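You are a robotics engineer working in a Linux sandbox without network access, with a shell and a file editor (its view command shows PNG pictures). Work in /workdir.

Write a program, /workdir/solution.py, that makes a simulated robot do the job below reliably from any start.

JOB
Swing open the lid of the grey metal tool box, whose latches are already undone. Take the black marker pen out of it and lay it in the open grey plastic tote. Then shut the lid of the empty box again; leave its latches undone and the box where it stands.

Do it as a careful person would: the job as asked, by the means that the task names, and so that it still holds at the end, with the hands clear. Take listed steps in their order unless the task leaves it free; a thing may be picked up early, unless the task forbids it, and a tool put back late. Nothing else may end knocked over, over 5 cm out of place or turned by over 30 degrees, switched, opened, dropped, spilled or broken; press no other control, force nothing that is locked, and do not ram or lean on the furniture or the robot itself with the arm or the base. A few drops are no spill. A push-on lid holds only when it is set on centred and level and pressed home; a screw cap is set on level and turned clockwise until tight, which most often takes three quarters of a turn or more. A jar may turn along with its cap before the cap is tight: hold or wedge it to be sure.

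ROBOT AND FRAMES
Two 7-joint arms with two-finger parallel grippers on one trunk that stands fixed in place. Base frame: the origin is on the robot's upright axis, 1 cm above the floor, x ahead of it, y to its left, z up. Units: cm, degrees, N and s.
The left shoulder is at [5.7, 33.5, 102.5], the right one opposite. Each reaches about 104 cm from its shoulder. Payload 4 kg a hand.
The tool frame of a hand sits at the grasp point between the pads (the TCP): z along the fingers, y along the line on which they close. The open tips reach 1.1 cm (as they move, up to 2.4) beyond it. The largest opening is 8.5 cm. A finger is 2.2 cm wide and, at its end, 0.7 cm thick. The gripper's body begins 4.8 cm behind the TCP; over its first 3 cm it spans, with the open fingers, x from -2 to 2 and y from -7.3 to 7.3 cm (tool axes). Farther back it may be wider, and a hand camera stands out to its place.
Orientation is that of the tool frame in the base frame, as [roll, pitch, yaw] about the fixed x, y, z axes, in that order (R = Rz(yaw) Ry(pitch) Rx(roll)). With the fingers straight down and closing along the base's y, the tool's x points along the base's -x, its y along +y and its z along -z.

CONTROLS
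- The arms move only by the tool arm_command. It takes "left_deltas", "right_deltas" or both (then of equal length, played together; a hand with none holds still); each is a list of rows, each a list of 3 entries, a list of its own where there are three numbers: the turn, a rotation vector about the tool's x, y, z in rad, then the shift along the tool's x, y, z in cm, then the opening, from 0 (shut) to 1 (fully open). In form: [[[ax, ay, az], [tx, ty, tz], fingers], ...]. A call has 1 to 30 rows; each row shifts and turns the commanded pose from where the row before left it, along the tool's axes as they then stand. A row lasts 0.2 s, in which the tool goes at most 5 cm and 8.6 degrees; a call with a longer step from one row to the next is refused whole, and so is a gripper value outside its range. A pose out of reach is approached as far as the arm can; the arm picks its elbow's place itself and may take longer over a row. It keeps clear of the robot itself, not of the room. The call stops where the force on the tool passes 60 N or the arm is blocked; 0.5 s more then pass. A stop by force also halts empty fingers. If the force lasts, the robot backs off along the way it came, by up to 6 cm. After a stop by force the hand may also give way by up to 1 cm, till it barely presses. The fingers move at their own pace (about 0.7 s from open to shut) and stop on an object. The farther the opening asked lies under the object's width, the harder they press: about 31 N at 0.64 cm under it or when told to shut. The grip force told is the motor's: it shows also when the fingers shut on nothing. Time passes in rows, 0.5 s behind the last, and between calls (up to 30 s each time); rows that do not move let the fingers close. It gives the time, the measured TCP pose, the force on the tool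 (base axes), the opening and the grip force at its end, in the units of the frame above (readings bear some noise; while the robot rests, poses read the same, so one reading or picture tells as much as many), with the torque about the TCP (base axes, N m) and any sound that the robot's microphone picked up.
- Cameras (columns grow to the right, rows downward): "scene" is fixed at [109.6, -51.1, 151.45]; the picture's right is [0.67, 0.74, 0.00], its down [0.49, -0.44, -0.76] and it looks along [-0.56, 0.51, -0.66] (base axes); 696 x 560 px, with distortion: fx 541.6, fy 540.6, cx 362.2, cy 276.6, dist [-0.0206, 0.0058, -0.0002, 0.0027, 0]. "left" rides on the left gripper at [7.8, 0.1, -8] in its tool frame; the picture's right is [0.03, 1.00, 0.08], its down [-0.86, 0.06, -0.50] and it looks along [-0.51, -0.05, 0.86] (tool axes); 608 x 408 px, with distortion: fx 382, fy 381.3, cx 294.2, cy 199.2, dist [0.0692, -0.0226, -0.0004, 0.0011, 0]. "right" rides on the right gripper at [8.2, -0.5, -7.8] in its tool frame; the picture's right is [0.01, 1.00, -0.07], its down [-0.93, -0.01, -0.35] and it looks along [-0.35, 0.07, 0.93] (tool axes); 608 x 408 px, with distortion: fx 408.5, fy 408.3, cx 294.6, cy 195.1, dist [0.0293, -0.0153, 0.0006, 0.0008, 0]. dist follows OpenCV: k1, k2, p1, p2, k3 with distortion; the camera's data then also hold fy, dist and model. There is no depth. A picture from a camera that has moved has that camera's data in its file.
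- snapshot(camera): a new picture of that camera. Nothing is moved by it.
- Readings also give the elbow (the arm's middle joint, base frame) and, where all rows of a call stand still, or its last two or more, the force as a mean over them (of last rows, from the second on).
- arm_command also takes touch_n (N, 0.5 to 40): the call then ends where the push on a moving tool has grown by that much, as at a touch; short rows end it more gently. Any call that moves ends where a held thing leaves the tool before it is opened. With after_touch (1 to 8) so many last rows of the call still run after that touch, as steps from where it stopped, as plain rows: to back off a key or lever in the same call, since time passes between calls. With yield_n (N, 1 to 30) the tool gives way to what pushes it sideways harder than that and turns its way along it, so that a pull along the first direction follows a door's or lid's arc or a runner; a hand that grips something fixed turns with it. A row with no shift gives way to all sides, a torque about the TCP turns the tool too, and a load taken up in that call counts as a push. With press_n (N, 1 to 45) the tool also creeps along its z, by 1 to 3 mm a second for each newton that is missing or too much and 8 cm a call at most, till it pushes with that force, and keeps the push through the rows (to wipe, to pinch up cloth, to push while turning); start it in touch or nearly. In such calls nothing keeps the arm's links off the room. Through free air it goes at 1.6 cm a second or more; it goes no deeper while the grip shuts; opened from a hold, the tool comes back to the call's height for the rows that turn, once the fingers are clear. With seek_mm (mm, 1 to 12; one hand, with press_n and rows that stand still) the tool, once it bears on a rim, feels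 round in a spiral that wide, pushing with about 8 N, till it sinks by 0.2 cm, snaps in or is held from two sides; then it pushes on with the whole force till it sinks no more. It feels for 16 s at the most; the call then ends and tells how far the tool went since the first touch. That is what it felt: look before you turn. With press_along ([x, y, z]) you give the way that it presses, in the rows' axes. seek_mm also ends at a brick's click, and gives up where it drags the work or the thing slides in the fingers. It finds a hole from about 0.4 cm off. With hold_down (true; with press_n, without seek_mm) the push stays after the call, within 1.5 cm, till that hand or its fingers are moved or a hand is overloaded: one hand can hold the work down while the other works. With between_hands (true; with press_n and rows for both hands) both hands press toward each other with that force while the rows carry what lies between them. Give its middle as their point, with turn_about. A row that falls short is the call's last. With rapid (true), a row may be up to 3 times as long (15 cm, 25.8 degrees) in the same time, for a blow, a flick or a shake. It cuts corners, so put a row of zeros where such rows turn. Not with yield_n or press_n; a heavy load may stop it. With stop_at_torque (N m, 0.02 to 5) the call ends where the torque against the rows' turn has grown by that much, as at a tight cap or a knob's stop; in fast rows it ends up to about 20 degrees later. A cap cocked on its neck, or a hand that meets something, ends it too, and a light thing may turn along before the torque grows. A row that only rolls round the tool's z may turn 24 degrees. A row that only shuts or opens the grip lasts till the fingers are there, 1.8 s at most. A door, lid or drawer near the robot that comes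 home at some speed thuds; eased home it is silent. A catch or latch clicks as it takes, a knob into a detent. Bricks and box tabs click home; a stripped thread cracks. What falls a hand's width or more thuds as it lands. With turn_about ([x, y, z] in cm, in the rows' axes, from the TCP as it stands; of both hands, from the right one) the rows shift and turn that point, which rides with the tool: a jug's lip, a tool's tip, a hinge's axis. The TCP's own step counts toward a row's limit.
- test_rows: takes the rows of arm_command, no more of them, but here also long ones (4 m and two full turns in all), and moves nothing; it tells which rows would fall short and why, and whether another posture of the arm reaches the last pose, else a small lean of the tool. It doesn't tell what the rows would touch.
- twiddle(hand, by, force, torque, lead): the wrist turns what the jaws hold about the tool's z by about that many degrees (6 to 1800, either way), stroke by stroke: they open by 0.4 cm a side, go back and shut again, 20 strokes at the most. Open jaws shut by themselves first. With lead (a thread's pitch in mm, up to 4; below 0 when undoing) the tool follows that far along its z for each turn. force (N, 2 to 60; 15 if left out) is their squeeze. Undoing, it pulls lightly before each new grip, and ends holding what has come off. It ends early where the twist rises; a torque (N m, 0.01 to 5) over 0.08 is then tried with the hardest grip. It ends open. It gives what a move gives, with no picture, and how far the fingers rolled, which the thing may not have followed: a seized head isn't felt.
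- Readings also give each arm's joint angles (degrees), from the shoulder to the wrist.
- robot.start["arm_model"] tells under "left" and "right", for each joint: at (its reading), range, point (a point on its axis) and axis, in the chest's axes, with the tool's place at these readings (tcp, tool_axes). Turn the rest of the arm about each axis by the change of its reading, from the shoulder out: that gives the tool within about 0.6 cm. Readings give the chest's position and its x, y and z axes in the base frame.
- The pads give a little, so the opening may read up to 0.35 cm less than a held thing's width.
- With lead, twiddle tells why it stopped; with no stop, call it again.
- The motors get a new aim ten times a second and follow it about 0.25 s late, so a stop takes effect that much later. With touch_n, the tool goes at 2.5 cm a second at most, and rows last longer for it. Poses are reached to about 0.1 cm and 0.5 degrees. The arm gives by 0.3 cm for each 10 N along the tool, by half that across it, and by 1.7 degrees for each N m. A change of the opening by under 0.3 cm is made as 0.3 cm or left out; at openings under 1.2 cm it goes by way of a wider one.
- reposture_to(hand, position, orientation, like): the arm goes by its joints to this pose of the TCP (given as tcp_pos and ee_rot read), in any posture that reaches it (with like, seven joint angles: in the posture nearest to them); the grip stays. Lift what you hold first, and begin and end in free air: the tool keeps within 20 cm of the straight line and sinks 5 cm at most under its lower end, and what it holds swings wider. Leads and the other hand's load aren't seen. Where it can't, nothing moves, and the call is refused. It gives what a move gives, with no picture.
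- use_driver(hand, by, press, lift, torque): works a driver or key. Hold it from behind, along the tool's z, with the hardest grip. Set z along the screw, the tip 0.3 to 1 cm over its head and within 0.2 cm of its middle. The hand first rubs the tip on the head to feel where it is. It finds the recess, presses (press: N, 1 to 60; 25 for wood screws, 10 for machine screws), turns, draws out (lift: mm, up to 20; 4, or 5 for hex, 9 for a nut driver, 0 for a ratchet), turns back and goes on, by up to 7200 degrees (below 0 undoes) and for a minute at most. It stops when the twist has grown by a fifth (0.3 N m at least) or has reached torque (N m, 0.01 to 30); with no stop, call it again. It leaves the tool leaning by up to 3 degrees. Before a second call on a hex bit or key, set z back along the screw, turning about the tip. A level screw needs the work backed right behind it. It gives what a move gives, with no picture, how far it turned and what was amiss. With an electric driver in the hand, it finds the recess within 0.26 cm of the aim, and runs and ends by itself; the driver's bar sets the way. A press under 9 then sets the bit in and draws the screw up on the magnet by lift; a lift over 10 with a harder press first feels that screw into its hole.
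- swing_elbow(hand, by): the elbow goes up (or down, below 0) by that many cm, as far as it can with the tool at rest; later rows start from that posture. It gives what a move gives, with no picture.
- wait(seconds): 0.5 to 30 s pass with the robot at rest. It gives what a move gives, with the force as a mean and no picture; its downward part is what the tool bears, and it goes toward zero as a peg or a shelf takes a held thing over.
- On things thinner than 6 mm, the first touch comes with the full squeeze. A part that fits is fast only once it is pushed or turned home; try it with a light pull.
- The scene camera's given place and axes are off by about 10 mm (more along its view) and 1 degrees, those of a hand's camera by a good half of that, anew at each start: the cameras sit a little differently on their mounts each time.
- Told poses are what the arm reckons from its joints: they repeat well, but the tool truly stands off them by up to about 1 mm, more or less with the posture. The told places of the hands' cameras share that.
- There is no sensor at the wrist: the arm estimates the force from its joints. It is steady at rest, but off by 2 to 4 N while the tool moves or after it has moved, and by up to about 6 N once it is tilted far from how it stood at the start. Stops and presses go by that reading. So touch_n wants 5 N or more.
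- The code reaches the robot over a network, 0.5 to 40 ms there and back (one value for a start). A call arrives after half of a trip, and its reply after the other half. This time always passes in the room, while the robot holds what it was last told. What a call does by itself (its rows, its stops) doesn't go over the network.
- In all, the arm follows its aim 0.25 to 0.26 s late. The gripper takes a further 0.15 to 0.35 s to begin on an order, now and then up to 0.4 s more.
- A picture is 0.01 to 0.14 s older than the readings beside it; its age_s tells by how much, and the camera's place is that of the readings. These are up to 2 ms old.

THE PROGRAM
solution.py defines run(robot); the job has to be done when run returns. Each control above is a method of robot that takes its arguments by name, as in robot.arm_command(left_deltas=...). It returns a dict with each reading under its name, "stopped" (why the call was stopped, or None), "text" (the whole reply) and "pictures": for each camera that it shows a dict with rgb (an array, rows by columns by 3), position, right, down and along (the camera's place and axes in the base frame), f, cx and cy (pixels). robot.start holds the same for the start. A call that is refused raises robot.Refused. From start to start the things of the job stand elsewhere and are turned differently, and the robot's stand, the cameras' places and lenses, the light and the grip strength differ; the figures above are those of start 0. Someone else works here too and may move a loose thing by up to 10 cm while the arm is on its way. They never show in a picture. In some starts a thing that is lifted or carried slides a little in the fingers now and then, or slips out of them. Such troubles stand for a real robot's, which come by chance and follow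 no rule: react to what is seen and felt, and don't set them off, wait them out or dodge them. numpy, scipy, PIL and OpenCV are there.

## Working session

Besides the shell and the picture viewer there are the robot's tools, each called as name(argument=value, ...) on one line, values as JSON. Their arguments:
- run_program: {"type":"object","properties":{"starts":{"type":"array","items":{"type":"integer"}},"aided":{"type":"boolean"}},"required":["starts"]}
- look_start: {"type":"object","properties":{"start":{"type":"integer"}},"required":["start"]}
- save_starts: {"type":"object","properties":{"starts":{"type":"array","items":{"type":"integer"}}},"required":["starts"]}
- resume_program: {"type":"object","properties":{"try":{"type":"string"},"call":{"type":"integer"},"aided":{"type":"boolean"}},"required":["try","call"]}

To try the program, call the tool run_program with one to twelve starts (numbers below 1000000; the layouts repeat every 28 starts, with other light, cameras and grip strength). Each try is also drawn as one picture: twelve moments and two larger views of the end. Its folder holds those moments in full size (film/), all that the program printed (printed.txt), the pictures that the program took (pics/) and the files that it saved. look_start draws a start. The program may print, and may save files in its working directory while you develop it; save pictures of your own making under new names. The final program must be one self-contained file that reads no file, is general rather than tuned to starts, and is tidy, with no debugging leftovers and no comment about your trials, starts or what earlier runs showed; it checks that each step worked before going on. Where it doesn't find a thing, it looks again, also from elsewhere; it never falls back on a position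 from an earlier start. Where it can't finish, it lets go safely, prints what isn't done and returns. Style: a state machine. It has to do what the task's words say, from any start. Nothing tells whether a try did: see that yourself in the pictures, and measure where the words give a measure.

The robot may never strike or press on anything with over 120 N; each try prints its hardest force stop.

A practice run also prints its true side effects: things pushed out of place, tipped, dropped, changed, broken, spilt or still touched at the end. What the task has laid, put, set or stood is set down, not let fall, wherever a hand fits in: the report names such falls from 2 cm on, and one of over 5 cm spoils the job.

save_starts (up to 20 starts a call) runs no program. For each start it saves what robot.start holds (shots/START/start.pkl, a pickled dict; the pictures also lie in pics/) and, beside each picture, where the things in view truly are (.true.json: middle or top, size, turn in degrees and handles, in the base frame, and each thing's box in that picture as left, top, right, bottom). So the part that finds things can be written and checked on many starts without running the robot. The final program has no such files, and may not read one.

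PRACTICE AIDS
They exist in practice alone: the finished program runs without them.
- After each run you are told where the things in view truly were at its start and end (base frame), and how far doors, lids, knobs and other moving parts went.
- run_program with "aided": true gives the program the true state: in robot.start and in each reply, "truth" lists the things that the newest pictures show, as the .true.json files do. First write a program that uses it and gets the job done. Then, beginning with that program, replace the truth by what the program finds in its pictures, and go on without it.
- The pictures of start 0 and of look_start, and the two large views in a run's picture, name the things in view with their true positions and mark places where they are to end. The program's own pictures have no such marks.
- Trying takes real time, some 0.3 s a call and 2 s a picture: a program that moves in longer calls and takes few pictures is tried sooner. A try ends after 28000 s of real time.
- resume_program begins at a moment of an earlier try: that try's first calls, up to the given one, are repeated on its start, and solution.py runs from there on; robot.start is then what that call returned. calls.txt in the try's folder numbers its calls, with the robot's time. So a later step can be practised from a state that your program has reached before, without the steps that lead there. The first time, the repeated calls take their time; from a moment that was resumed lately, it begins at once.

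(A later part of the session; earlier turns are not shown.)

View /workdir/dev/m_scene0.png

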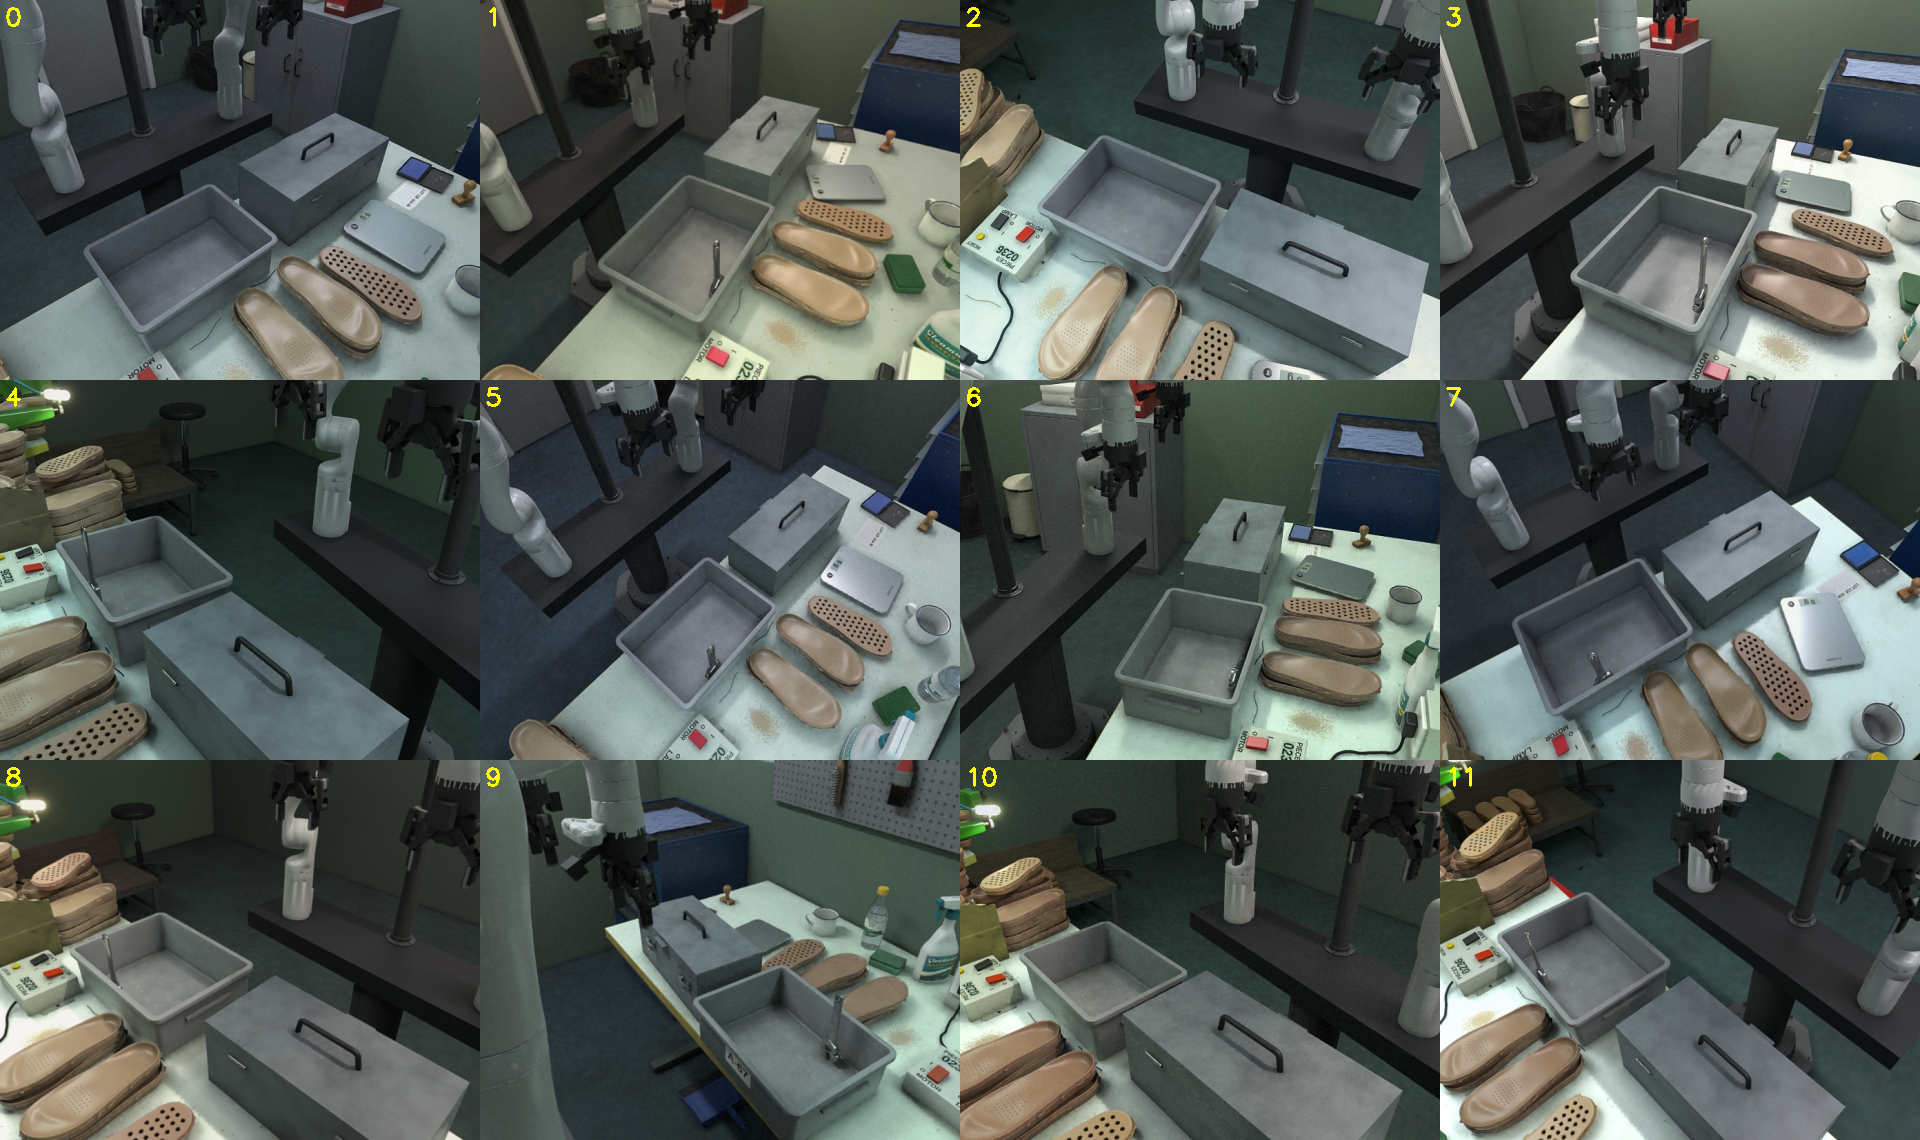

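View /workdir/dev/m_left0.png

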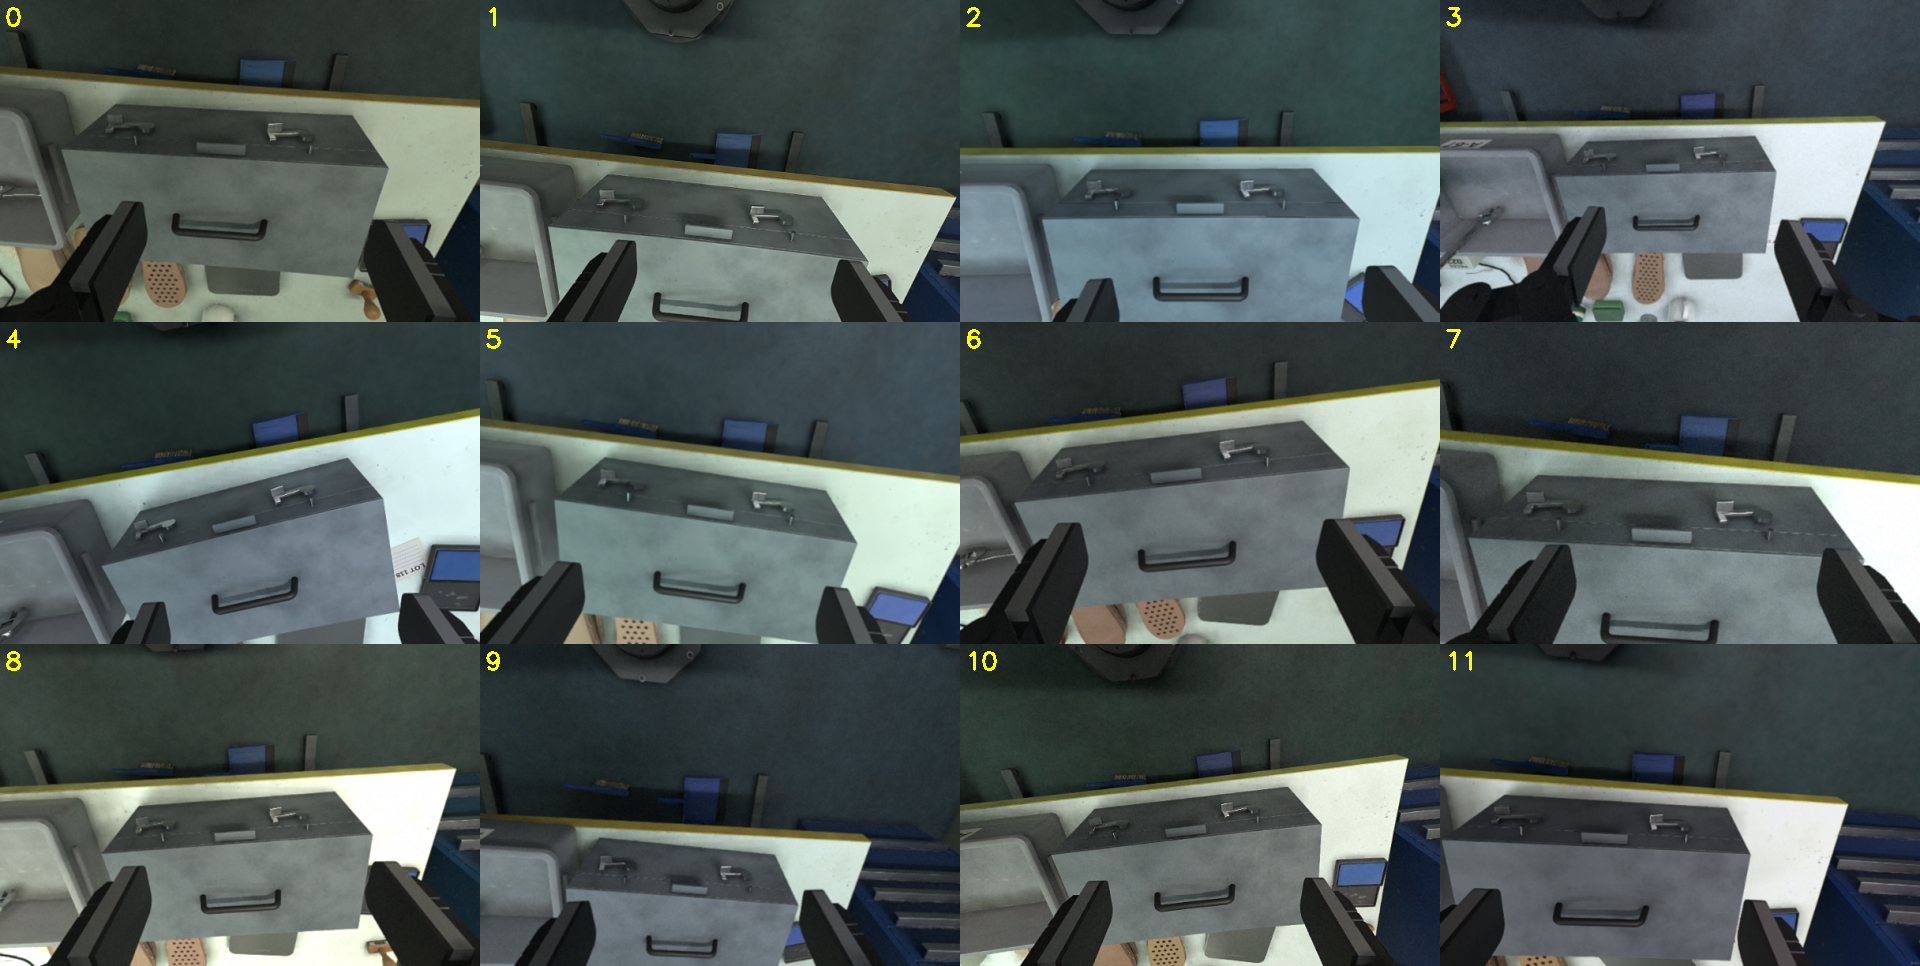

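View /workdir/dev/m_right0.png

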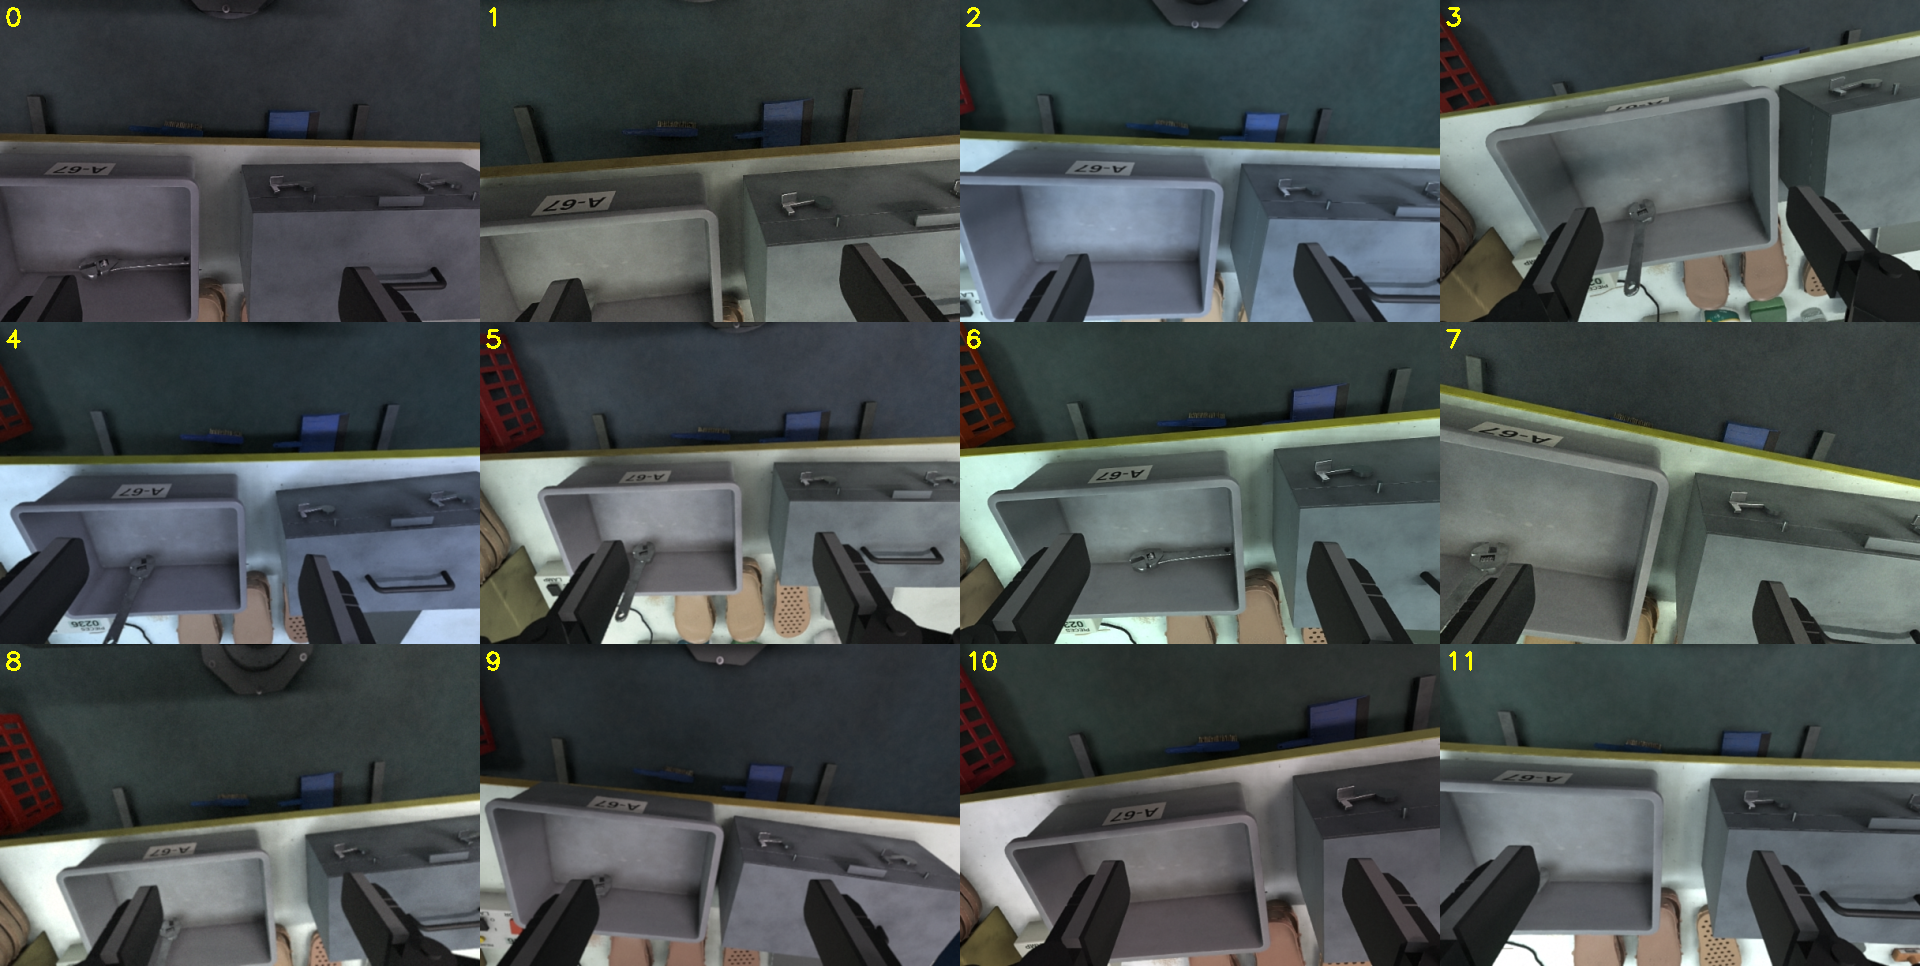

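```bash
cd /workdir; cat > dev/base.py <<'E'
import numpy as np, cv2, pickle
from scipy.spatial.transform import Rotation as Rot
def rx(a): return Rot.from_euler('x',a,degrees=True).as_matrix()
def ry(a): return Rot.from_euler('y',a,degrees=True).as_matrix()
def rz(a): return Rot.from_euler('z',a,degrees=True).as_matrix()
DOWN=np.diag([-1.,1,-1])
class B:
    def __init__(s,robot):
        s.r=robot; s.last=robot.start; s.g={h:min(1,s.last[h+'_gripper_width']/8.5) for h in('left','right')}; s.n=0
    def pose(s,h): return np.array(s.last[h+'_tcp_pos']),Rot.from_euler('xyz',s.last[h+'_ee_rot'],degrees=True).as_matrix()
    def rows(s,h,poses,step=4,turn=8,g=None):
        p,R=s.pose(h); rows=[]
        if g is not None: s.g[h]=g
        for q,S in poses:
            q=np.array(q,float); rv=Rot.from_matrix(R.T@S).as_rotvec()
            n=max(1,int(np.ceil(max(np.linalg.norm(q-p)/step,np.degrees(np.linalg.norm(rv))/turn))))
            d=(q-p)/n
            for i in range(n):
                rows.append([(rv/n).tolist(),(R.T@d).tolist(),s.g[h]]); R=R@Rot.from_rotvec(rv/n).as_matrix()
            p=q
        return rows
    def go(s,h,poses,step=4,turn=8,g=None,tag='',**kw):
        rows=s.rows(h,poses,step,turn,g)
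        for i in range(0,len(rows),30):
            s.last=s.r.arm_command(**{h+'_deltas':rows[i:i+30]},**kw)
            if s.last['stopped']: break
        s.show(h,tag,poses[-1]); return s.last
    def show(s,h,tag,t=None):
        p,R=s.pose(h); L=s.last
        e='' if t is None else f"err {np.round(p-t[0],2)} {np.degrees(Rot.from_matrix(R.T@t[1]).magnitude()):.1f}"
        print(tag,h,'t',L['t'],p,e,'F',L[h+'_wrist_force'],'M',L[h+'_moment'],'w',L[h+'_gripper_width'],L[h+'_gripper_force'],'q',L[h+'_joint angles'],L['stopped'],L.get('sound',''),[t['now'] for t in L.get('truth',[]) if t['name']=='tool box lid'])
    def grip(s,h,g,tag='grip'):
        s.g[h]=g; s.last=s.r.arm_command(**{h+'_deltas':[[[0,0,0],[0,0,0],g]]*2}); s.show(h,tag)
    def snap(s,c,name):
        r=s.r.snapshot(camera=c); pickle.dump((r['pictures'][c],r.get('truth'),{k:v for k,v in s.last.items() if k!='pictures'}),open(name+'.pkl','wb')); return r
def truth(r): return {t['name']:t for t in r['truth']}
E
cat > dev/e1.py <<'E'
def run(robot):
    b=B(robot); T=truth(robot.start); L=T['tool box lid']
    piv=np.array(L['pivot']); h=np.array(L['handles'][0]); yaw=np.degrees(np.arctan2(piv[1]-h[1],piv[0]-h[0])); Y=rz(yaw)
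    W=lambda v,a=0: piv+Y@ry(a)@np.array(v,float)
    r=b.go('left',[(W([-10,0,28]),Y@ry(10)@DOWN)],tag='above'); print(r['text']); print(r.keys(), r['pictures'].keys())
    r=b.snap('left','top'); print(r['text'],r.keys())
    b.go('left',[(W([-21,0,10]),Y@DOWN)],tag='tab'); b.snap('left','tab1')
    b.go('left',[(W([-25,0,3]),Y@ry(-25)@DOWN)],tag='tab'); b.snap('left','tab2')
    b.go('left',[(W([-25,0,15]),Y@DOWN),(W([-12,0,14]),Y@ry(10)@DOWN)],tag='tab'); b.snap('left','tab3')
    hl=Y.T@(h-piv)
    R0=ry(-20)@DOWN
    b.go('left',[(h-Y@R0[:,2]*6,Y@R0)],g=0.6,tag='pre')
    b.go('left',[(h,Y@R0)],step=2,tag='at')
    b.grip('left',0)
    a0=0
    for a in [3,10,20,30,40,50,40,30,20,10]:
        b.go('left',[(W(hl,x),Y@ry(x)@R0) for x in np.linspace(a0,a,5)[1:]],tag=f'a{a}'); a0=a
        b.last=robot.wait(seconds=0.5); b.show('left','  wait')
        if a==50: b.snap('right','r50'); b.snap('scene','s50')
    b.grip('left',0.25); b.snap('scene','s10');b.grip('left',0.5)
    b.go('left',[(W([-12,0,24]),Y@DOWN)],tag='up')
E
cat dev/base.py dev/e1.py > solution.py
```

```text
(no output)
```

run_program(starts=[0], aided=true)

```text
start 0: the program ran to its end; ended at 42 s after 37 calls; force stops 0; side effects: none; picture: runs/003_start0/film.png
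truly, at the start (base frame, cm): tool box lid middle [60.2, 18.9, 90.7], turned to -0.0 degrees (shut 0.0, open 105.0); grey tote middle [60.5, -25.8, 81.2], turned -91.0 degrees; left tool box latch middle [49.9, 27.7, 84.7], turned to 80.0 degrees (shut 0.0, open 80.0); right tool box latch middle [50.0, 5.2, 84.7], turned to 80.0 degrees (shut 0.0, open 80.0); tool box middle [60.5, 18.9, 81.3], turned -180.0 degrees
truly, at the end (base frame, cm): tool box lid middle [60.4, 18.8, 90.7], turned to -0.0 degrees (shut 0.0, open 105.0); grey tote middle [60.5, -25.8, 81.2], turned -91.0 degrees; left tool box latch middle [50.1, 27.7, 84.7], turned to 80.0 degrees (shut 0.0, open 80.0); right tool box latch middle [50.2, 5.1, 84.7], turned to 80.0 degrees (shut 0.0, open 80.0); tool box middle [60.7, 18.8, 81.3], turned -180.0 degrees; bench scale tare button middle [77.8, 15.9, 76.9], slid to -0.0 (shut 0.0, open 0.2); bench scale middle [86.0, 22.1, 75.9], turned -85.0 degrees
truly, parts that move: tool box lid turns from 0 (shut) to 105 (open) degrees: -0 at the start, -0 to -0 on the way, -0 at the end; left tool box latch turns from 0 (shut) to 80 (open) degrees: 80 at the start, 80 to 80 on the way, 80 at the end; right tool box latch turns from 0 (shut) to 80 (open) degrees: 80 at the start, 80 to 80 on the way, 80 at the end; bench scale tare button slides from 0 (shut) to 2 (open) mm: -0 at the start, -0 to -0 on the way, -0 at the end
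 -27.8, 27.6, 20.3, 106.6, 160.1] None  [-0.0]
a40 left t 25.8 [65.76 18.9  98.68] err [-1.51  0.   -0.56] 7.2 F [-1.9, -0.9, 0.1] M [0.0, -0.37, -0.28] w 0.0 25.2 q [9.3, 64.5, -26.8, 12.6, 20.9, 116.5, 163.5] None  [-0.0]
  wait left t 26.8 [65.77 18.9  98.73]  F [-1.7, -1.0, -0.2] M [0.01, -0.43, -0.24] w 0.0 24.9 q [9.3, 64.5, -26.7, 12.3, 20.9, 116.7, 163.5] None  [-0.0]
a50 left t 27.5 [65.78 18.9  98.74] err [-3.61  0.   -0.85] 17.2 F [-1.6, -0.9, -0.1] M [0.0, -0.4, -0.23] w 0.0 24.9 q [9.3, 64.5, -26.7, 12.3, 20.9, 116.7, 163.5] None  [-0.0]
  wait left t 28.5 [65.78 18.9  98.73]  F [-1.7, -0.8, -0.2] M [-0.01, -0.41, -0.23] w 0.0 25.0 q [9.3, 64.5, -26.7, 12.3, 20.9, 116.7, 163.5] None  [-0.0]
a40 left t 29.3 [65.78 18.91 98.74] err [-1.49  0.01 -0.5 ] 7.2 F [-1.5, -1.0, 0.0] M [0.0, -0.39, -0.25] w 0.0 24.7 q [9.3, 64.5, -26.7, 12.3, 20.9, 116.7, 163.5] None  [-0.0]
  wait left t 30.4 [65.78 18.91 98.73]  F [-1.5, -1.0, -0.3] M [0.0, -0.38, -0.25] w 0.0 24.8 q [9.3, 64.5, -26.7, 12.3, 20.9, 116.7, 163.5] None  [-0.0]
a30 left t 31.1 [65.78 18.91 98.74] err [0.54 0.01 0.2 ] 2.8 F [-1.6, -0.9, -0.2] M [0.0, -0.39, -0.24] w 0.0 24.5 q [9.3, 64.5, -26.7, 12.3, 20.9, 116.7, 163.5] None  [-0.0]
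  wait left t 32.1 [65.78 18.91 98.74]  F [-1.6, -0.9, -0.3] M [-0.01, -0.4, -0.22] w 0.0 25.2 q [9.3, 64.5, -26.7, 12.3, 20.9, 116.7, 163.5] None  [-0.0]
a20 left t 33.7 [63.39 18.93 97.51] err [0.02 0.03 0.02] 0.2 F [1.1, -1.3, -0.9] M [0.21, 0.21, 0.01] w 0.0 25.2 q [2.9, 44.4, -25.0, 57.0, 17.4, 81.9, 156.3] None  [-0.0]
  wait left t 34.7 [63.42 18.89 97.5 ]  F [0.9, -1.7, -0.9] M [0.18, 0.1, -0.06] w 0.0 24.6 q [3.0, 44.5, -25.0, 56.8, 17.3, 82.0, 156.4] None  [-0.0]
a10 left t 36.0 [61.86 18.83 96.21] err [ 0.16 -0.07  0.08] 0.5 F [4.6, -1.9, 0.3] M [0.08, -0.04, -0.06] w 0.0 24.3 q [1.3, 35.3, -24.9, 77.4, 20.2, 61.2, 150.6] None  [-0.0]
  wait left t 37.1 [61.86 18.83 96.21]  F [4.9, -1.8, 0.3] M [0.09, 0.02, -0.06] w 0.0 20.4 q [1.3, 35.3, -24.9, 77.4, 20.1, 61.2, 150.7] None  [-0.0]
grip left t 39.0 [61.86 18.84 96.24]  F [0.8, -0.8, 0.3] M [0.13, 0.07, -0.06] w 2.07 0.1 q [1.3, 35.2, -24.9, 77.4, 20.1, 61.2, 150.6] None  [-0.0]
grip left t 40.4 [61.86 18.84 96.24]  F [0.8, -1.0, 0.2] M [0.14, 0.06, -0.06] w 4.29 0.0 q [1.3, 35.2, -24.9, 77.4, 20.1, 61.2, 150.6] None  [-0.0]
up left t 41.7 [ 58.19  18.9  111.24] err [-0.11  0.   -0.06] 0.4 F [0.1, -0.6, -0.9] M [0.04, -0.06, 0.05] w 4.29 0.0 q [4.8, 35.4, -25.0, 47.6, 14.4, 99.7, 157.0] None  [-0.0]
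```

```bash
cd /workdir/runs/003_start0; ls . pics | head -70 | tr '\n' ' '; head -42 printed.txt | cut -c1-600; head -5 calls.txt | cut -c1-300; cat > ../../dev/mont.py <<'E'
import sys,pickle,cv2,numpy as np
out=sys.argv[1]; nc=int(sys.argv[2]); sc=float(sys.argv[3]); ims=[]
for f in sys.argv[4:]:
    im=pickle.load(open(f,'rb'))[0]['rgb'][...,::-1] if f.endswith('pkl') else cv2.imread(f)
    k=min(608/im.shape[1],408/im.shape[0])*sc; im=cv2.resize(im,None,fx=k,fy=k,interpolation=cv2.INTER_AREA if k<1 else cv2.INTER_CUBIC)
    c=np.zeros((int(408*sc)+1,int(608*sc)+1,3),np.uint8); c[:im.shape[0],:im.shape[1]]=im
    cv2.putText(c,f.replace('runs/','').replace('pics/','')[-34:],(4,14),0,0.45,(0,255,255),1); ims.append(c)
while len(ims)%nc: ims.append(ims[0]*0)
cv2.imwrite(out,np.vstack([np.hstack(ims[i:i+nc]) for i in range(0,len(ims),nc)]))
E
python3 ../../dev/mont.py ../../dev/v.png 2 1.3 top.pkl tab1.pkl tab2.pkl tab3.pkl
```

```text
.: calls.txt film film.png pics printed.txt r50.pkl s10.pkl s50.pkl solution.py tab1.pkl tab2.pkl tab3.pkl top.pkl  pics: 000_left.json 000_left.png 000_right.json 000_right.png 000_scene.json 000_scene.png 002_left.json 002_left.png 004_left.json 004_left.png 007_left.json 007_left.png 009_left.json 009_left.png 029_right.json 029_right.png 030_scene.json 030_scene.png 042_scene.json 042_scene.png above left t 2.5 [ 56.03  19.68 115.4 ] err [-4.27  0.78  0.1 ] 2.2 F [-0.9, 0.1, -1.1] M [-0.06, -0.22, -0.04] w 8.51 0.0 q [10.1, 39.2, -12.0, 31.1, 5.4, 117.5, 162.2] None  [-0.0]
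t: 2.5
left_tcp_pos: [56.03, 19.68, 115.4]
left_ee_rot: [-179.9, -7.8, 180.0]
left_wrist_force: [-0.9, 0.1, -1.1]
left_moment: [-0.06, -0.22, -0.04]
left_gripper_width: 8.51
left_gripper_force: 0.0
left_joint angles: [10.1, 39.2, -12.0, 31.1, 5.4, 117.5, 162.2]
left_elbow: [32.21, 28.89, 135.21]
left hand out of reach, approached as far as the arm can: row 5 (row 5: joint 6 at its end (1 is at the shoulder); short by 0.9 cm and 1.0 degrees)
right_tcp_pos: [37.09, -6.37, 119.85]
right_ee_rot: [-179.9, 0.0, 179.9]
right_wrist_force: [-0.3, -0.7, -1.2]
right_moment: [-0.11, 0.21, 0.13]
right_gripper_width: 8.51
right_gripper_force: 0.1
right_joint angles: [40.1, 14.4, -0.4, 61.7, 0.1, 104.0, 139.3]
right_elbow: [14.3, -26.67, 143.2]
left joints allow a turn about the tool's z of: [10.0, -340.0]
chest position: [0.01, -0.0, 102.48]
chest axes: [[1.0, 0.0, 0.0], [0.0, 1.0, 0.0], [0.0, 0.0, 1.0]]
dict_keys(['stopped', 'text', 't', 'left_tcp_pos', 'left_ee_rot', 'left_wrist_force', 'left_moment', 'left_gripper_width', 'left_gripper_force', 'left_joint angles', 'left_elbow', 'left hand out of reach, approached as far as the arm can', 'right_tcp_pos', 'right_ee_rot', 'right_wrist_force', 'right_moment', 'right_gripper_width', 'right_gripper_force', 'right_joint angles', 'right_elbow', "left joints allow a turn about the tool's z of", 'chest position', 'chest axes', 'truth', 'pictures']) dict_keys([])
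taken dict_keys(['stopped', 'text', 'taken', 'truth', 'pictures'])
tab left t 4.2 [49.23 18.9  97.21] err [-0.07  0.   -0.09] 0.1 F [1.2, -0.7, 1.2] M [0.18, 0.11, 0.12] w 8.51 0.1 q [7.5, 24.4, -15.1, 90.4, 6.8, 65.9, 155.8] None  [-0.0]
tab left t 5.7 [45.25 18.91 90.33] err [-0.05  0.01  0.03] 0.2 F [1.1, -0.1, -0.4] M [0.06, 0.11, 0.0] w 8.51 0.1 q [30.0, 14.4, 2.5, 127.7, 34.5, 18.8, 121.2] None  [-0.0]
tab left t 8.3 [ 58.41  18.96 101.25] err [ 0.11  0.06 -0.05] 0.1 F [-0.2, -1.9, -0.6] M [0.06, -0.04, -0.13] w 8.51 0.1 q [6.3, 43.1, -18.1, 51.6, 8.9, 96.2, 159.6] None  [-0.0]
pre left t 9.6 [ 58.17  18.85 100.16] err [-0.08 -0.05  0.02] 0.2 F [1.0, -1.4, -0.9] M [0.33, 0.04, 0.02] w 5.11 0.1 q [-1.3, 23.9, -28.9, 91.6, 25.3, 51.0, 143.1] None  [-0.0]
at left t 11.5 [59.98 18.72 96.81] err [-0.32 -0.18  2.31] 1.0 F [-17.7, 2.2, 35.2] M [0.52, -0.12, 0.07] w 5.0 11.7 q [0.4, 27.7, -26.8, 92.6, 28.9, 46.0, 140.1] None  [-0.0]
grip left t 14.4 [60.4  18.72 95.38]  F [-1.5, -1.7, 13.1] M [0.07, -0.01, 0.03] w 5.48 6.0 q [0.0, 29.0, -26.7, 93.3, 29.2, 44.0, 140.1] None  [-0.0]
a3 left t 15.7 [60.61 18.77 94.72] err [-0.08 -0.13 -0.29] 0.4 F [-0.6, -2.3, 8.9] M [0.09, 0.02, -0.03] w 6.4 1.1 q [-0.8, 31.9, -28.0, 88.8, 27.0, 49.4, 143.1] None  [-0.0]
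  wait left t 16.7 [60.62 18.76 94.69]  F [-1.5, -2.0, 9.2] M [0.11, 0.03, -0.02] w 6.44 2.6 q [-0.7, 31.9, -28.0, 88.8, 27.0, 49.4, 143.0] None  [-0.0]
a10 left t 19.2 [61.97 19.38 95.78] err [ 0.27  0.48 -0.35] 0.6 F [-0.3, -0.8, -0.5] M [0.33, -0.25, -0.07] w 0.0 24.1 q [-1.1, 36.7, -29.1, 77.0, 23.9, 62.5, 148.3] stopped in row 4 (left hand): the held thing left the tool; the commanded pose is now the measured one  [-0.0]
  wait left t 20.2 [61.96 19.41 95.88]  F [-0.6, -0.4, -0.6] M [0.29, -0.08, -0.04] w 0.0 25.0 q [-1.1, 36.6, -29.1, 76.9, 23.9, 62.6, 148.3] None  [-0.0]
a20 left t 21.5 [63.36 18.89 97.42] err [-0.01 -0.01 -0.07] 0.1 F [-1.0, 0.1, -0.5] M [-0.11, -0.25, 0.02] w 0.0 25.3 q [0.9, 45.1, -29.8, 57.3, 20.7, 82.1, 154.3] None  [-0.0]
  wait left t 22.5 [63.37 18.91 97.47]  F [-1.0, 0.3, -0.3] M [-0.13, -0.25, 0.0] w 0.0 25.1 q [0.9, 45.0, -29.7, 57.4, 20.7, 82.0, 154.2] None  [-0.0]
a30 left t 23.8 [65.24 18.9  98.59] err [0.   0.   0.05] 0.3 F [0.0, -0.6, 1.4] M [-0.05, 0.03, -0.15] w 0.0 25.1 q [6.5, 58.1, -27.9, 27.5, 20.3, 106.6, 160.1] None  [-0.0]
  wait left t 24.9 [65.22 18.92 98.56]  F [-0.5, -0.7, 1.0] M [0.07, -0.07, -0.1] w 0.0 25.2 q [6.5, 58.1, -27.8, 27.6, 20.3, 106.6, 160.1] None  [-0.0]
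a40 left t 25.8 [65.76 18.9  98.68] err [-1.51  0.   -0.56] 7.2 F [-1.9, -0.9, 0.1] M [0.0, -0.37, -0.28] w 0.0 25.2 q [9.3, 64.5, -26.8, 12.6, 20.9, 116.5, 163.5] None  [-0.0]
  wait left t 26.8 [65.77 18.9  98.73]  F [-1.7, -1.0, -0.2] M [0.01, -0.43, -0.24] w 0.0 24.9 q [9.3, 64.5, -26.7, 12.3, 20.9, 116.7, 163.5] None  [-0.0]
a50 left t 27.5 [65.78 18.9  98.74] err [-3.61  0.   -0.85] 17.2 F [-1.6, -0.9, -0.1] M [0.0, -0.4, -0.23] w 0.0 24.9 q [9.3, 64.5, -26.7, 12.3, 20.9, 116.7, 163.5] None  [-0.0]
  wait left t 28.5 [65.78 18.9  98.73]  F [-1.7, -0.8, -0.2] M [-0.01, -0.41, -0.23] w 0.0 25.0 q [9.3, 64.5, -26.7, 12.3, 20.9, 116.7, 163.5] None  [-0.0]
1 2.5 s arm_command
2 2.5 s snapshot
3 4.2 s arm_command
4 4.2 s snapshot
5 5.7 s arm_command
```

View /workdir/dev/v.png

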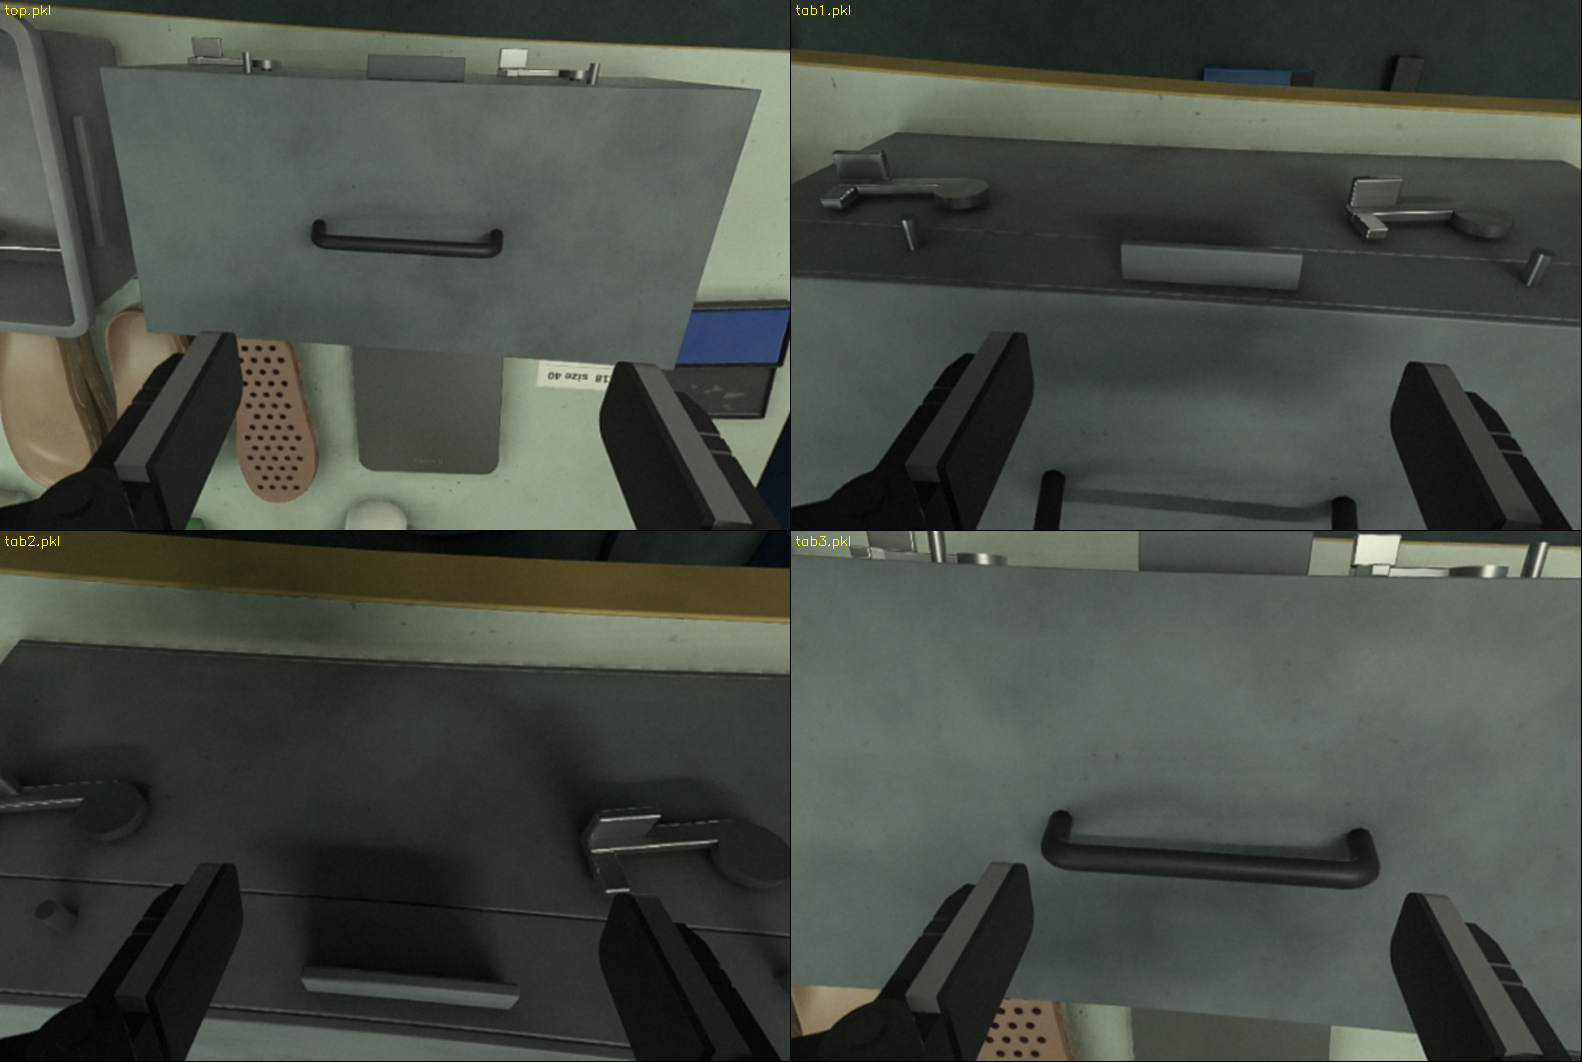

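```bash
cd /workdir; cat > dev/cam.py <<'E'
import numpy as np,cv2,pickle
class Cam:
    def __init__(s,p):
        s.rgb=p['rgb']; s.c=np.array(p['position'],float); R=np.array([p['right'],p['down'],p['along']],float); u,_,v=np.linalg.svd(R); s.R=u@v
        s.K=np.array([[p['f'],0,p['cx']],[0,p.get('fy',p['f']),p['cy']],[0,0,1.]]); s.d=np.array(p.get('dist',[0]*5),float)
    def proj(s,P):
        P=(np.atleast_2d(P)-s.c)@s.R.T
        return cv2.projectPoints(P,np.zeros(3),np.zeros(3),s.K,s.d)[0][:,0]
    def ray(s,uv):
        n=cv2.undistortPoints(np.array(uv,float).reshape(-1,1,2),s.K,s.d)[:,0]; d=np.c_[n,np.ones(len(n))]@s.R
        return d/np.linalg.norm(d,axis=1)[:,None]
    def plane(s,uv,z):
        d=s.ray(uv); return s.c+d*((z-s.c[2])/d[:,2])[:,None]
def tri(obs):
    A=0;b=0
    for c,uv in obs:
        d=c.ray(uv)[0]; M=np.eye(3)-np.outer(d,d); A=A+M; b=b+M@c.c
    P=np.linalg.solve(A,b); return P.round(2),[np.linalg.norm(c.proj(P)[0]-uv).round(1) for c,uv in obs]
E
cat > /tmp/a.py <<'E'
import sys; sys.path.insert(0,'/workdir/dev')
from cam import *
C={n:Cam(pickle.load(open(f'/workdir/runs/003_start0/{n}.pkl','rb'))[0]) for n in['top','tab1','tab2','tab3']}
off={'top':(0,0),'tab1':(791,0),'tab2':(0,531),'tab3':(791,531)}
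def T(name,**k): print(name,*tri([(C[n],(np.array(v)-off[n]+.5)/1.3-.5) for n,v in k.items()]))
T('tab front top R',top=(368,55),tab1=(1122,246),tab2=(302,979))
T('tab front top L',top=(465,58),tab1=(1302,256),tab2=(518,997))
T('tab root R',tab1=(1123,279),tab2=(305,991))
T('tab root L',tab1=(1298,290),tab2=(516,1009))
T('leg R',top=(320,225),tab1=(1053,480),tab3=(1061,822))
T('leg L',top=(496,235),tab1=(1344,506),tab3=(1359,839))
for z in [90.5,91,91.5]: print(C['top'].plane(np.array([[101,68],[761,90],[674,369],[146,331]])/1.3,z).round(2))
E
python3 /tmp/a.py
```

```text
tab front top R [49.65 16.33 90.87] [np.float64(0.8), np.float64(1.8), np.float64(1.9)]
tab front top L [49.61 22.37 90.84] [np.float64(0.7), np.float64(1.5), np.float64(1.2)]
tab root R [50.82 16.31 90.97] [np.float64(2.0), np.float64(2.2)]
tab root L [50.82 22.49 90.92] [np.float64(1.9), np.float64(2.3)]
leg R [60.75 13.34 91.93] [np.float64(0.6), np.float64(0.5), np.float64(0.8)]
leg L [60.68 25.54 91.89] [np.float64(0.1), np.float64(0.7), np.float64(0.9)]
[[51.38 -1.17 90.5 ]
 [51.03 40.04 90.5 ]
 [71.07 40.25 90.5 ]
 [71.29 -1.21 90.5 ]]
[[51.35 -0.86 91.  ]
 [51.01 39.74 91.  ]
 [70.75 39.95 91.  ]
 [70.97 -0.9  91.  ]]
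[[51.32 -0.55 91.5 ]
 [50.98 39.45 91.5 ]
 [70.44 39.65 91.5 ]
 [70.64 -0.6  91.5 ]]
```

```bash
cd /workdir; python3 - <<'E'
s=open('dev/base.py').read()
s=s.replace("s.n=0\n","s.n=0; s.cmd={h:s.pose(h) for h in s.g}\n")
s=s.replace("p,R=s.pose(h); rows=[]","p,R=s.cmd[h]; rows=[]")
s=s.replace("""            if s.last['stopped']: break
""","""            far=[v for k,v in s.last.items() if 'out of reach' in k]
            if s.last['stopped'] or far: print(far); s.cmd[h]=s.pose(h); break
        else: s.cmd[h]=(np.array(poses[-1][0],float),poses[-1][1])
""")
s=s.replace("L.get('sound','')","[v for k,v in L.items() if 'sound' in k or 'heard' in k]")
s=s.replace("'q',L[h+'_joint angles']","'q',[round(x) for x in L[h+'_joint angles']]")
open('dev/base.py','w').write(s)
E
cat > dev/e2.py <<'E'
def run(robot):
    b=B(robot); T=truth(robot.start); L=T['tool box lid']
    piv=np.array(L['pivot']); h=np.array(L['handles'][0]); yaw=np.degrees(np.arctan2(piv[1]-h[1],piv[0]-h[0])); Y=rz(yaw)
    W=lambda v,a=0: piv+Y@ry(a)@np.array(v,float)
    tab=np.array([-21.15,0,3.0])
    def P(a,back=0):
        al=15+25*a/105
        R=Y@ry(-al)@DOWN
        return W(tab,a)-R[:,2]*(1.87-0.7+back),R
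    b.go('left',[P(0,6),P(0,2)],tag='pre')
    b.go('left',[P(0)],step=1,tag='at')
    b.grip('left',0.66)
    a0=0
    for a in [5,15,30,45,60,70,80,90,100,104]:
        b.go('left',[P(x) for x in np.linspace(a0,a,5)[1:]],tag=f'a{a}'); a0=a
        r=b.snap('left',f'l{a}'); print('   lid',truth(r).get('tool box lid',{}).get('now'),truth(r).get('tool box lid',{}).get('pivot'))
    b.snap('scene','s')
    b.grip('left',1)
    b.go('left',[P(104,8),(W([-12,0,15]),Y@DOWN)],tag='look'); r=b.snap('left','in'); print(r['truth'])
E
cat dev/base.py dev/e2.py > solution.py
```

```text
(no output)
```

run_program(starts=[0], aided=true)

```text
start 0: the program ran to its end; ended at 24 s after 27 calls; force stops 0; side effects: none; picture: runs/004_start0/film.png
truly, at the start (base frame, cm): tool box lid middle [60.2, 18.9, 90.7], turned to -0.0 degrees (shut 0.0, open 105.0); grey tote middle [60.5, -25.8, 81.2], turned -91.0 degrees; left tool box latch middle [49.9, 27.7, 84.7], turned to 80.0 degrees (shut 0.0, open 80.0); right tool box latch middle [50.0, 5.2, 84.7], turned to 80.0 degrees (shut 0.0, open 80.0); tool box middle [60.5, 18.9, 81.3], turned -180.0 degrees
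truly, at the end (base frame, cm): tool box lid middle [76.5, 18.9, 96.1], turned to 105.0 degrees (shut 0.0, open 105.0); marker pen middle [60.7, 18.8, 76.3], turned -90.0 degrees; grey tote middle [60.5, -25.8, 81.2], turned -91.0 degrees; left tool box latch middle [50.3, 27.7, 84.7], turned to 80.0 degrees (shut 0.0, open 80.0); tool box middle [60.9, 18.8, 81.3], turned -180.0 degrees; right tool box latch middle [50.4, 5.2, 84.7], turned to 80.0 degrees (shut 0.0, open 80.0); bench scale tare button middle [77.8, 15.9, 76.9], slid to -0.0 (shut 0.0, open 0.2); bench scale middle [86.0, 22.1, 75.9], turned -85.0 degrees; lot ticket middle [80.0, 40.7, 75.0], turned -88.0 degrees; perforated left midsole middle [90.4, 3.9, 76.5], turned -85.0 degrees; black rubber string middle [73.3, -13.1, 75.1]
truly, parts that move: tool box lid turns from 0 (shut) to 105 (open) degrees: -0 at the start, -0 to 105 on the way, 105 at the end; left tool box latch turns from 0 (shut) to 80 (open) degrees: 80 at the start, 80 to 80 on the way, 80 at the end; right tool box latch turns from 0 (shut) to 80 (open) degrees: 80 at the start, 80 to 80 on the way, 80 at the end; bench scale tare button slides from 0 (shut) to 2 (open) mm: -0 at the start, -0 to -0 on the way, -0 at the end
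0.23, 0.09] w 5.44 0.0 q [-6, 37, -42, 69, 49, 51, 136] stopped in row 4 (left hand): the held thing left the tool; the commanded pose is now the measured one [] [105.0]
   lid 105.0 [70.6, 18.8, 87.3]
a104 left t 19.7 [ 77.52  18.85 108.16] err [-0.06 -0.05  0.16] 0.2 F [-2.7, 0.0, 2.5] M [0.28, -0.12, 0.06] w 5.77 1.2 q [-5, 38, -41, 67, 50, 51, 137] None [] [105.0]
   lid 105.0 [70.8, 18.8, 87.3]
grip left t 21.3 [ 77.6   18.94 107.97]  F [1.0, -1.3, -0.5] M [0.2, -0.02, 0.17] w 8.51 0.0 q [-5, 38, -41, 67, 50, 50, 137] None [] [105.0]
look left t 24.1 [ 58.28  18.86 102.16] err [-0.02 -0.04 -0.14] 0.2 F [0.0, -0.5, 1.1] M [0.09, 0.13, 0.01] w 8.51 0.1 q [-7, 40, -47, 64, 28, 86, 146] None [] [105.0]
[{'name': 'tool box lid', 'centre': [76.5, 18.9, 96.1], 'handles': [[80.1, 18.9, 95.0]], 'moves': 'turns', 'axis': [0.0, 1.0, 0.0], 'pivot': [70.6, 18.8, 87.3], 'now': 105.0, 'shut_open': [0.0, 105.0]}, {'name': 'marker pen', 'centre': [60.7, 18.8, 76.3], 'size': [13.5, 2.0, 1.8], 'yaw': -90.0, 'tilt': 0, 'foot_top_z': [75.4, 77.2]}, {'name': 'grey tote', 'centre': [60.5, -25.8, 81.2], 'size': [34.9, 26.2, 12.3], 'yaw': -91.0, 'tilt': 0, 'foot_top_z': [75.0, 87.3]}, {'name': 'left tool box latch', 'centre': [50.3, 27.7, 84.7], 'handles': [[49.5, 25.6, 84.4]], 'moves': 'turns', 'axis': [1.0, 0.0, 0.0], 'pivot': [50.8, 30.1, 84.7], 'now': 80.0, 'shut_open': [0.0, 80.0]}, {'name': 'tool box', 'centre': [60.9, 18.8, 81.3], 'size': [20.2, 39.9, 12.6], 'yaw': -180.0, 'tilt': 0, 'foot_top_z': [75.0, 87.6]}, {'name': 'right tool box latch', 'centre': [50.4, 5.2, 84.7], 'handles': [[49.6, 3.1, 84.4]], 'moves': 'turns', 'axis': [1.0, 0.0, 0.0], 'pivot': [50.8, 7.5, 84.7], 'now': 80.0, 'shut_open': [0.0, 80.0]}, {'name': 'bench scale tare button', 'centre': [77.8, 15.9, 76.9], 'handles':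 [[77.8, 15.9, 77.1]], 'moves': 'slides', 'axis': [0.0, 0.0, -1.0], 'now': -0.0, 'shut_open': [0.0, 0.2]}, {'name': 'bench scale', 'centre': [86.0, 22.1, 75.9], 'size': [17.0, 22.0, 1.8], 'yaw': -85.0, 'tilt': 0, 'foot_top_z': [75.0, 76.8]}, {'name': 'lot ticket', 'centre': [80.0, 40.7, 75.0], 'size': [12.7, 7.6, 0.1], 'yaw': -88.0, 'tilt': 0, 'foot_top_z': [75.0, 75.1]}, {'name': 'perforated left midsole', 'centre': [90.4, 3.9, 76.5], 'size': [9.8, 25.6, 2.9], 'yaw': -85.0, 'tilt': 0, 'foot_top_z': [75.0, 77.9]}, {'name': 'black rubber string', 'centre': [73.3, -13.1, 75.1], 'corners': [[72.8, -17.8, 75.1], [73.0, -8.4, 75.1], [73.0, -8.4, 75.1], [72.8, -17.8, 75.1]], 'top_z': 75.1}]
```

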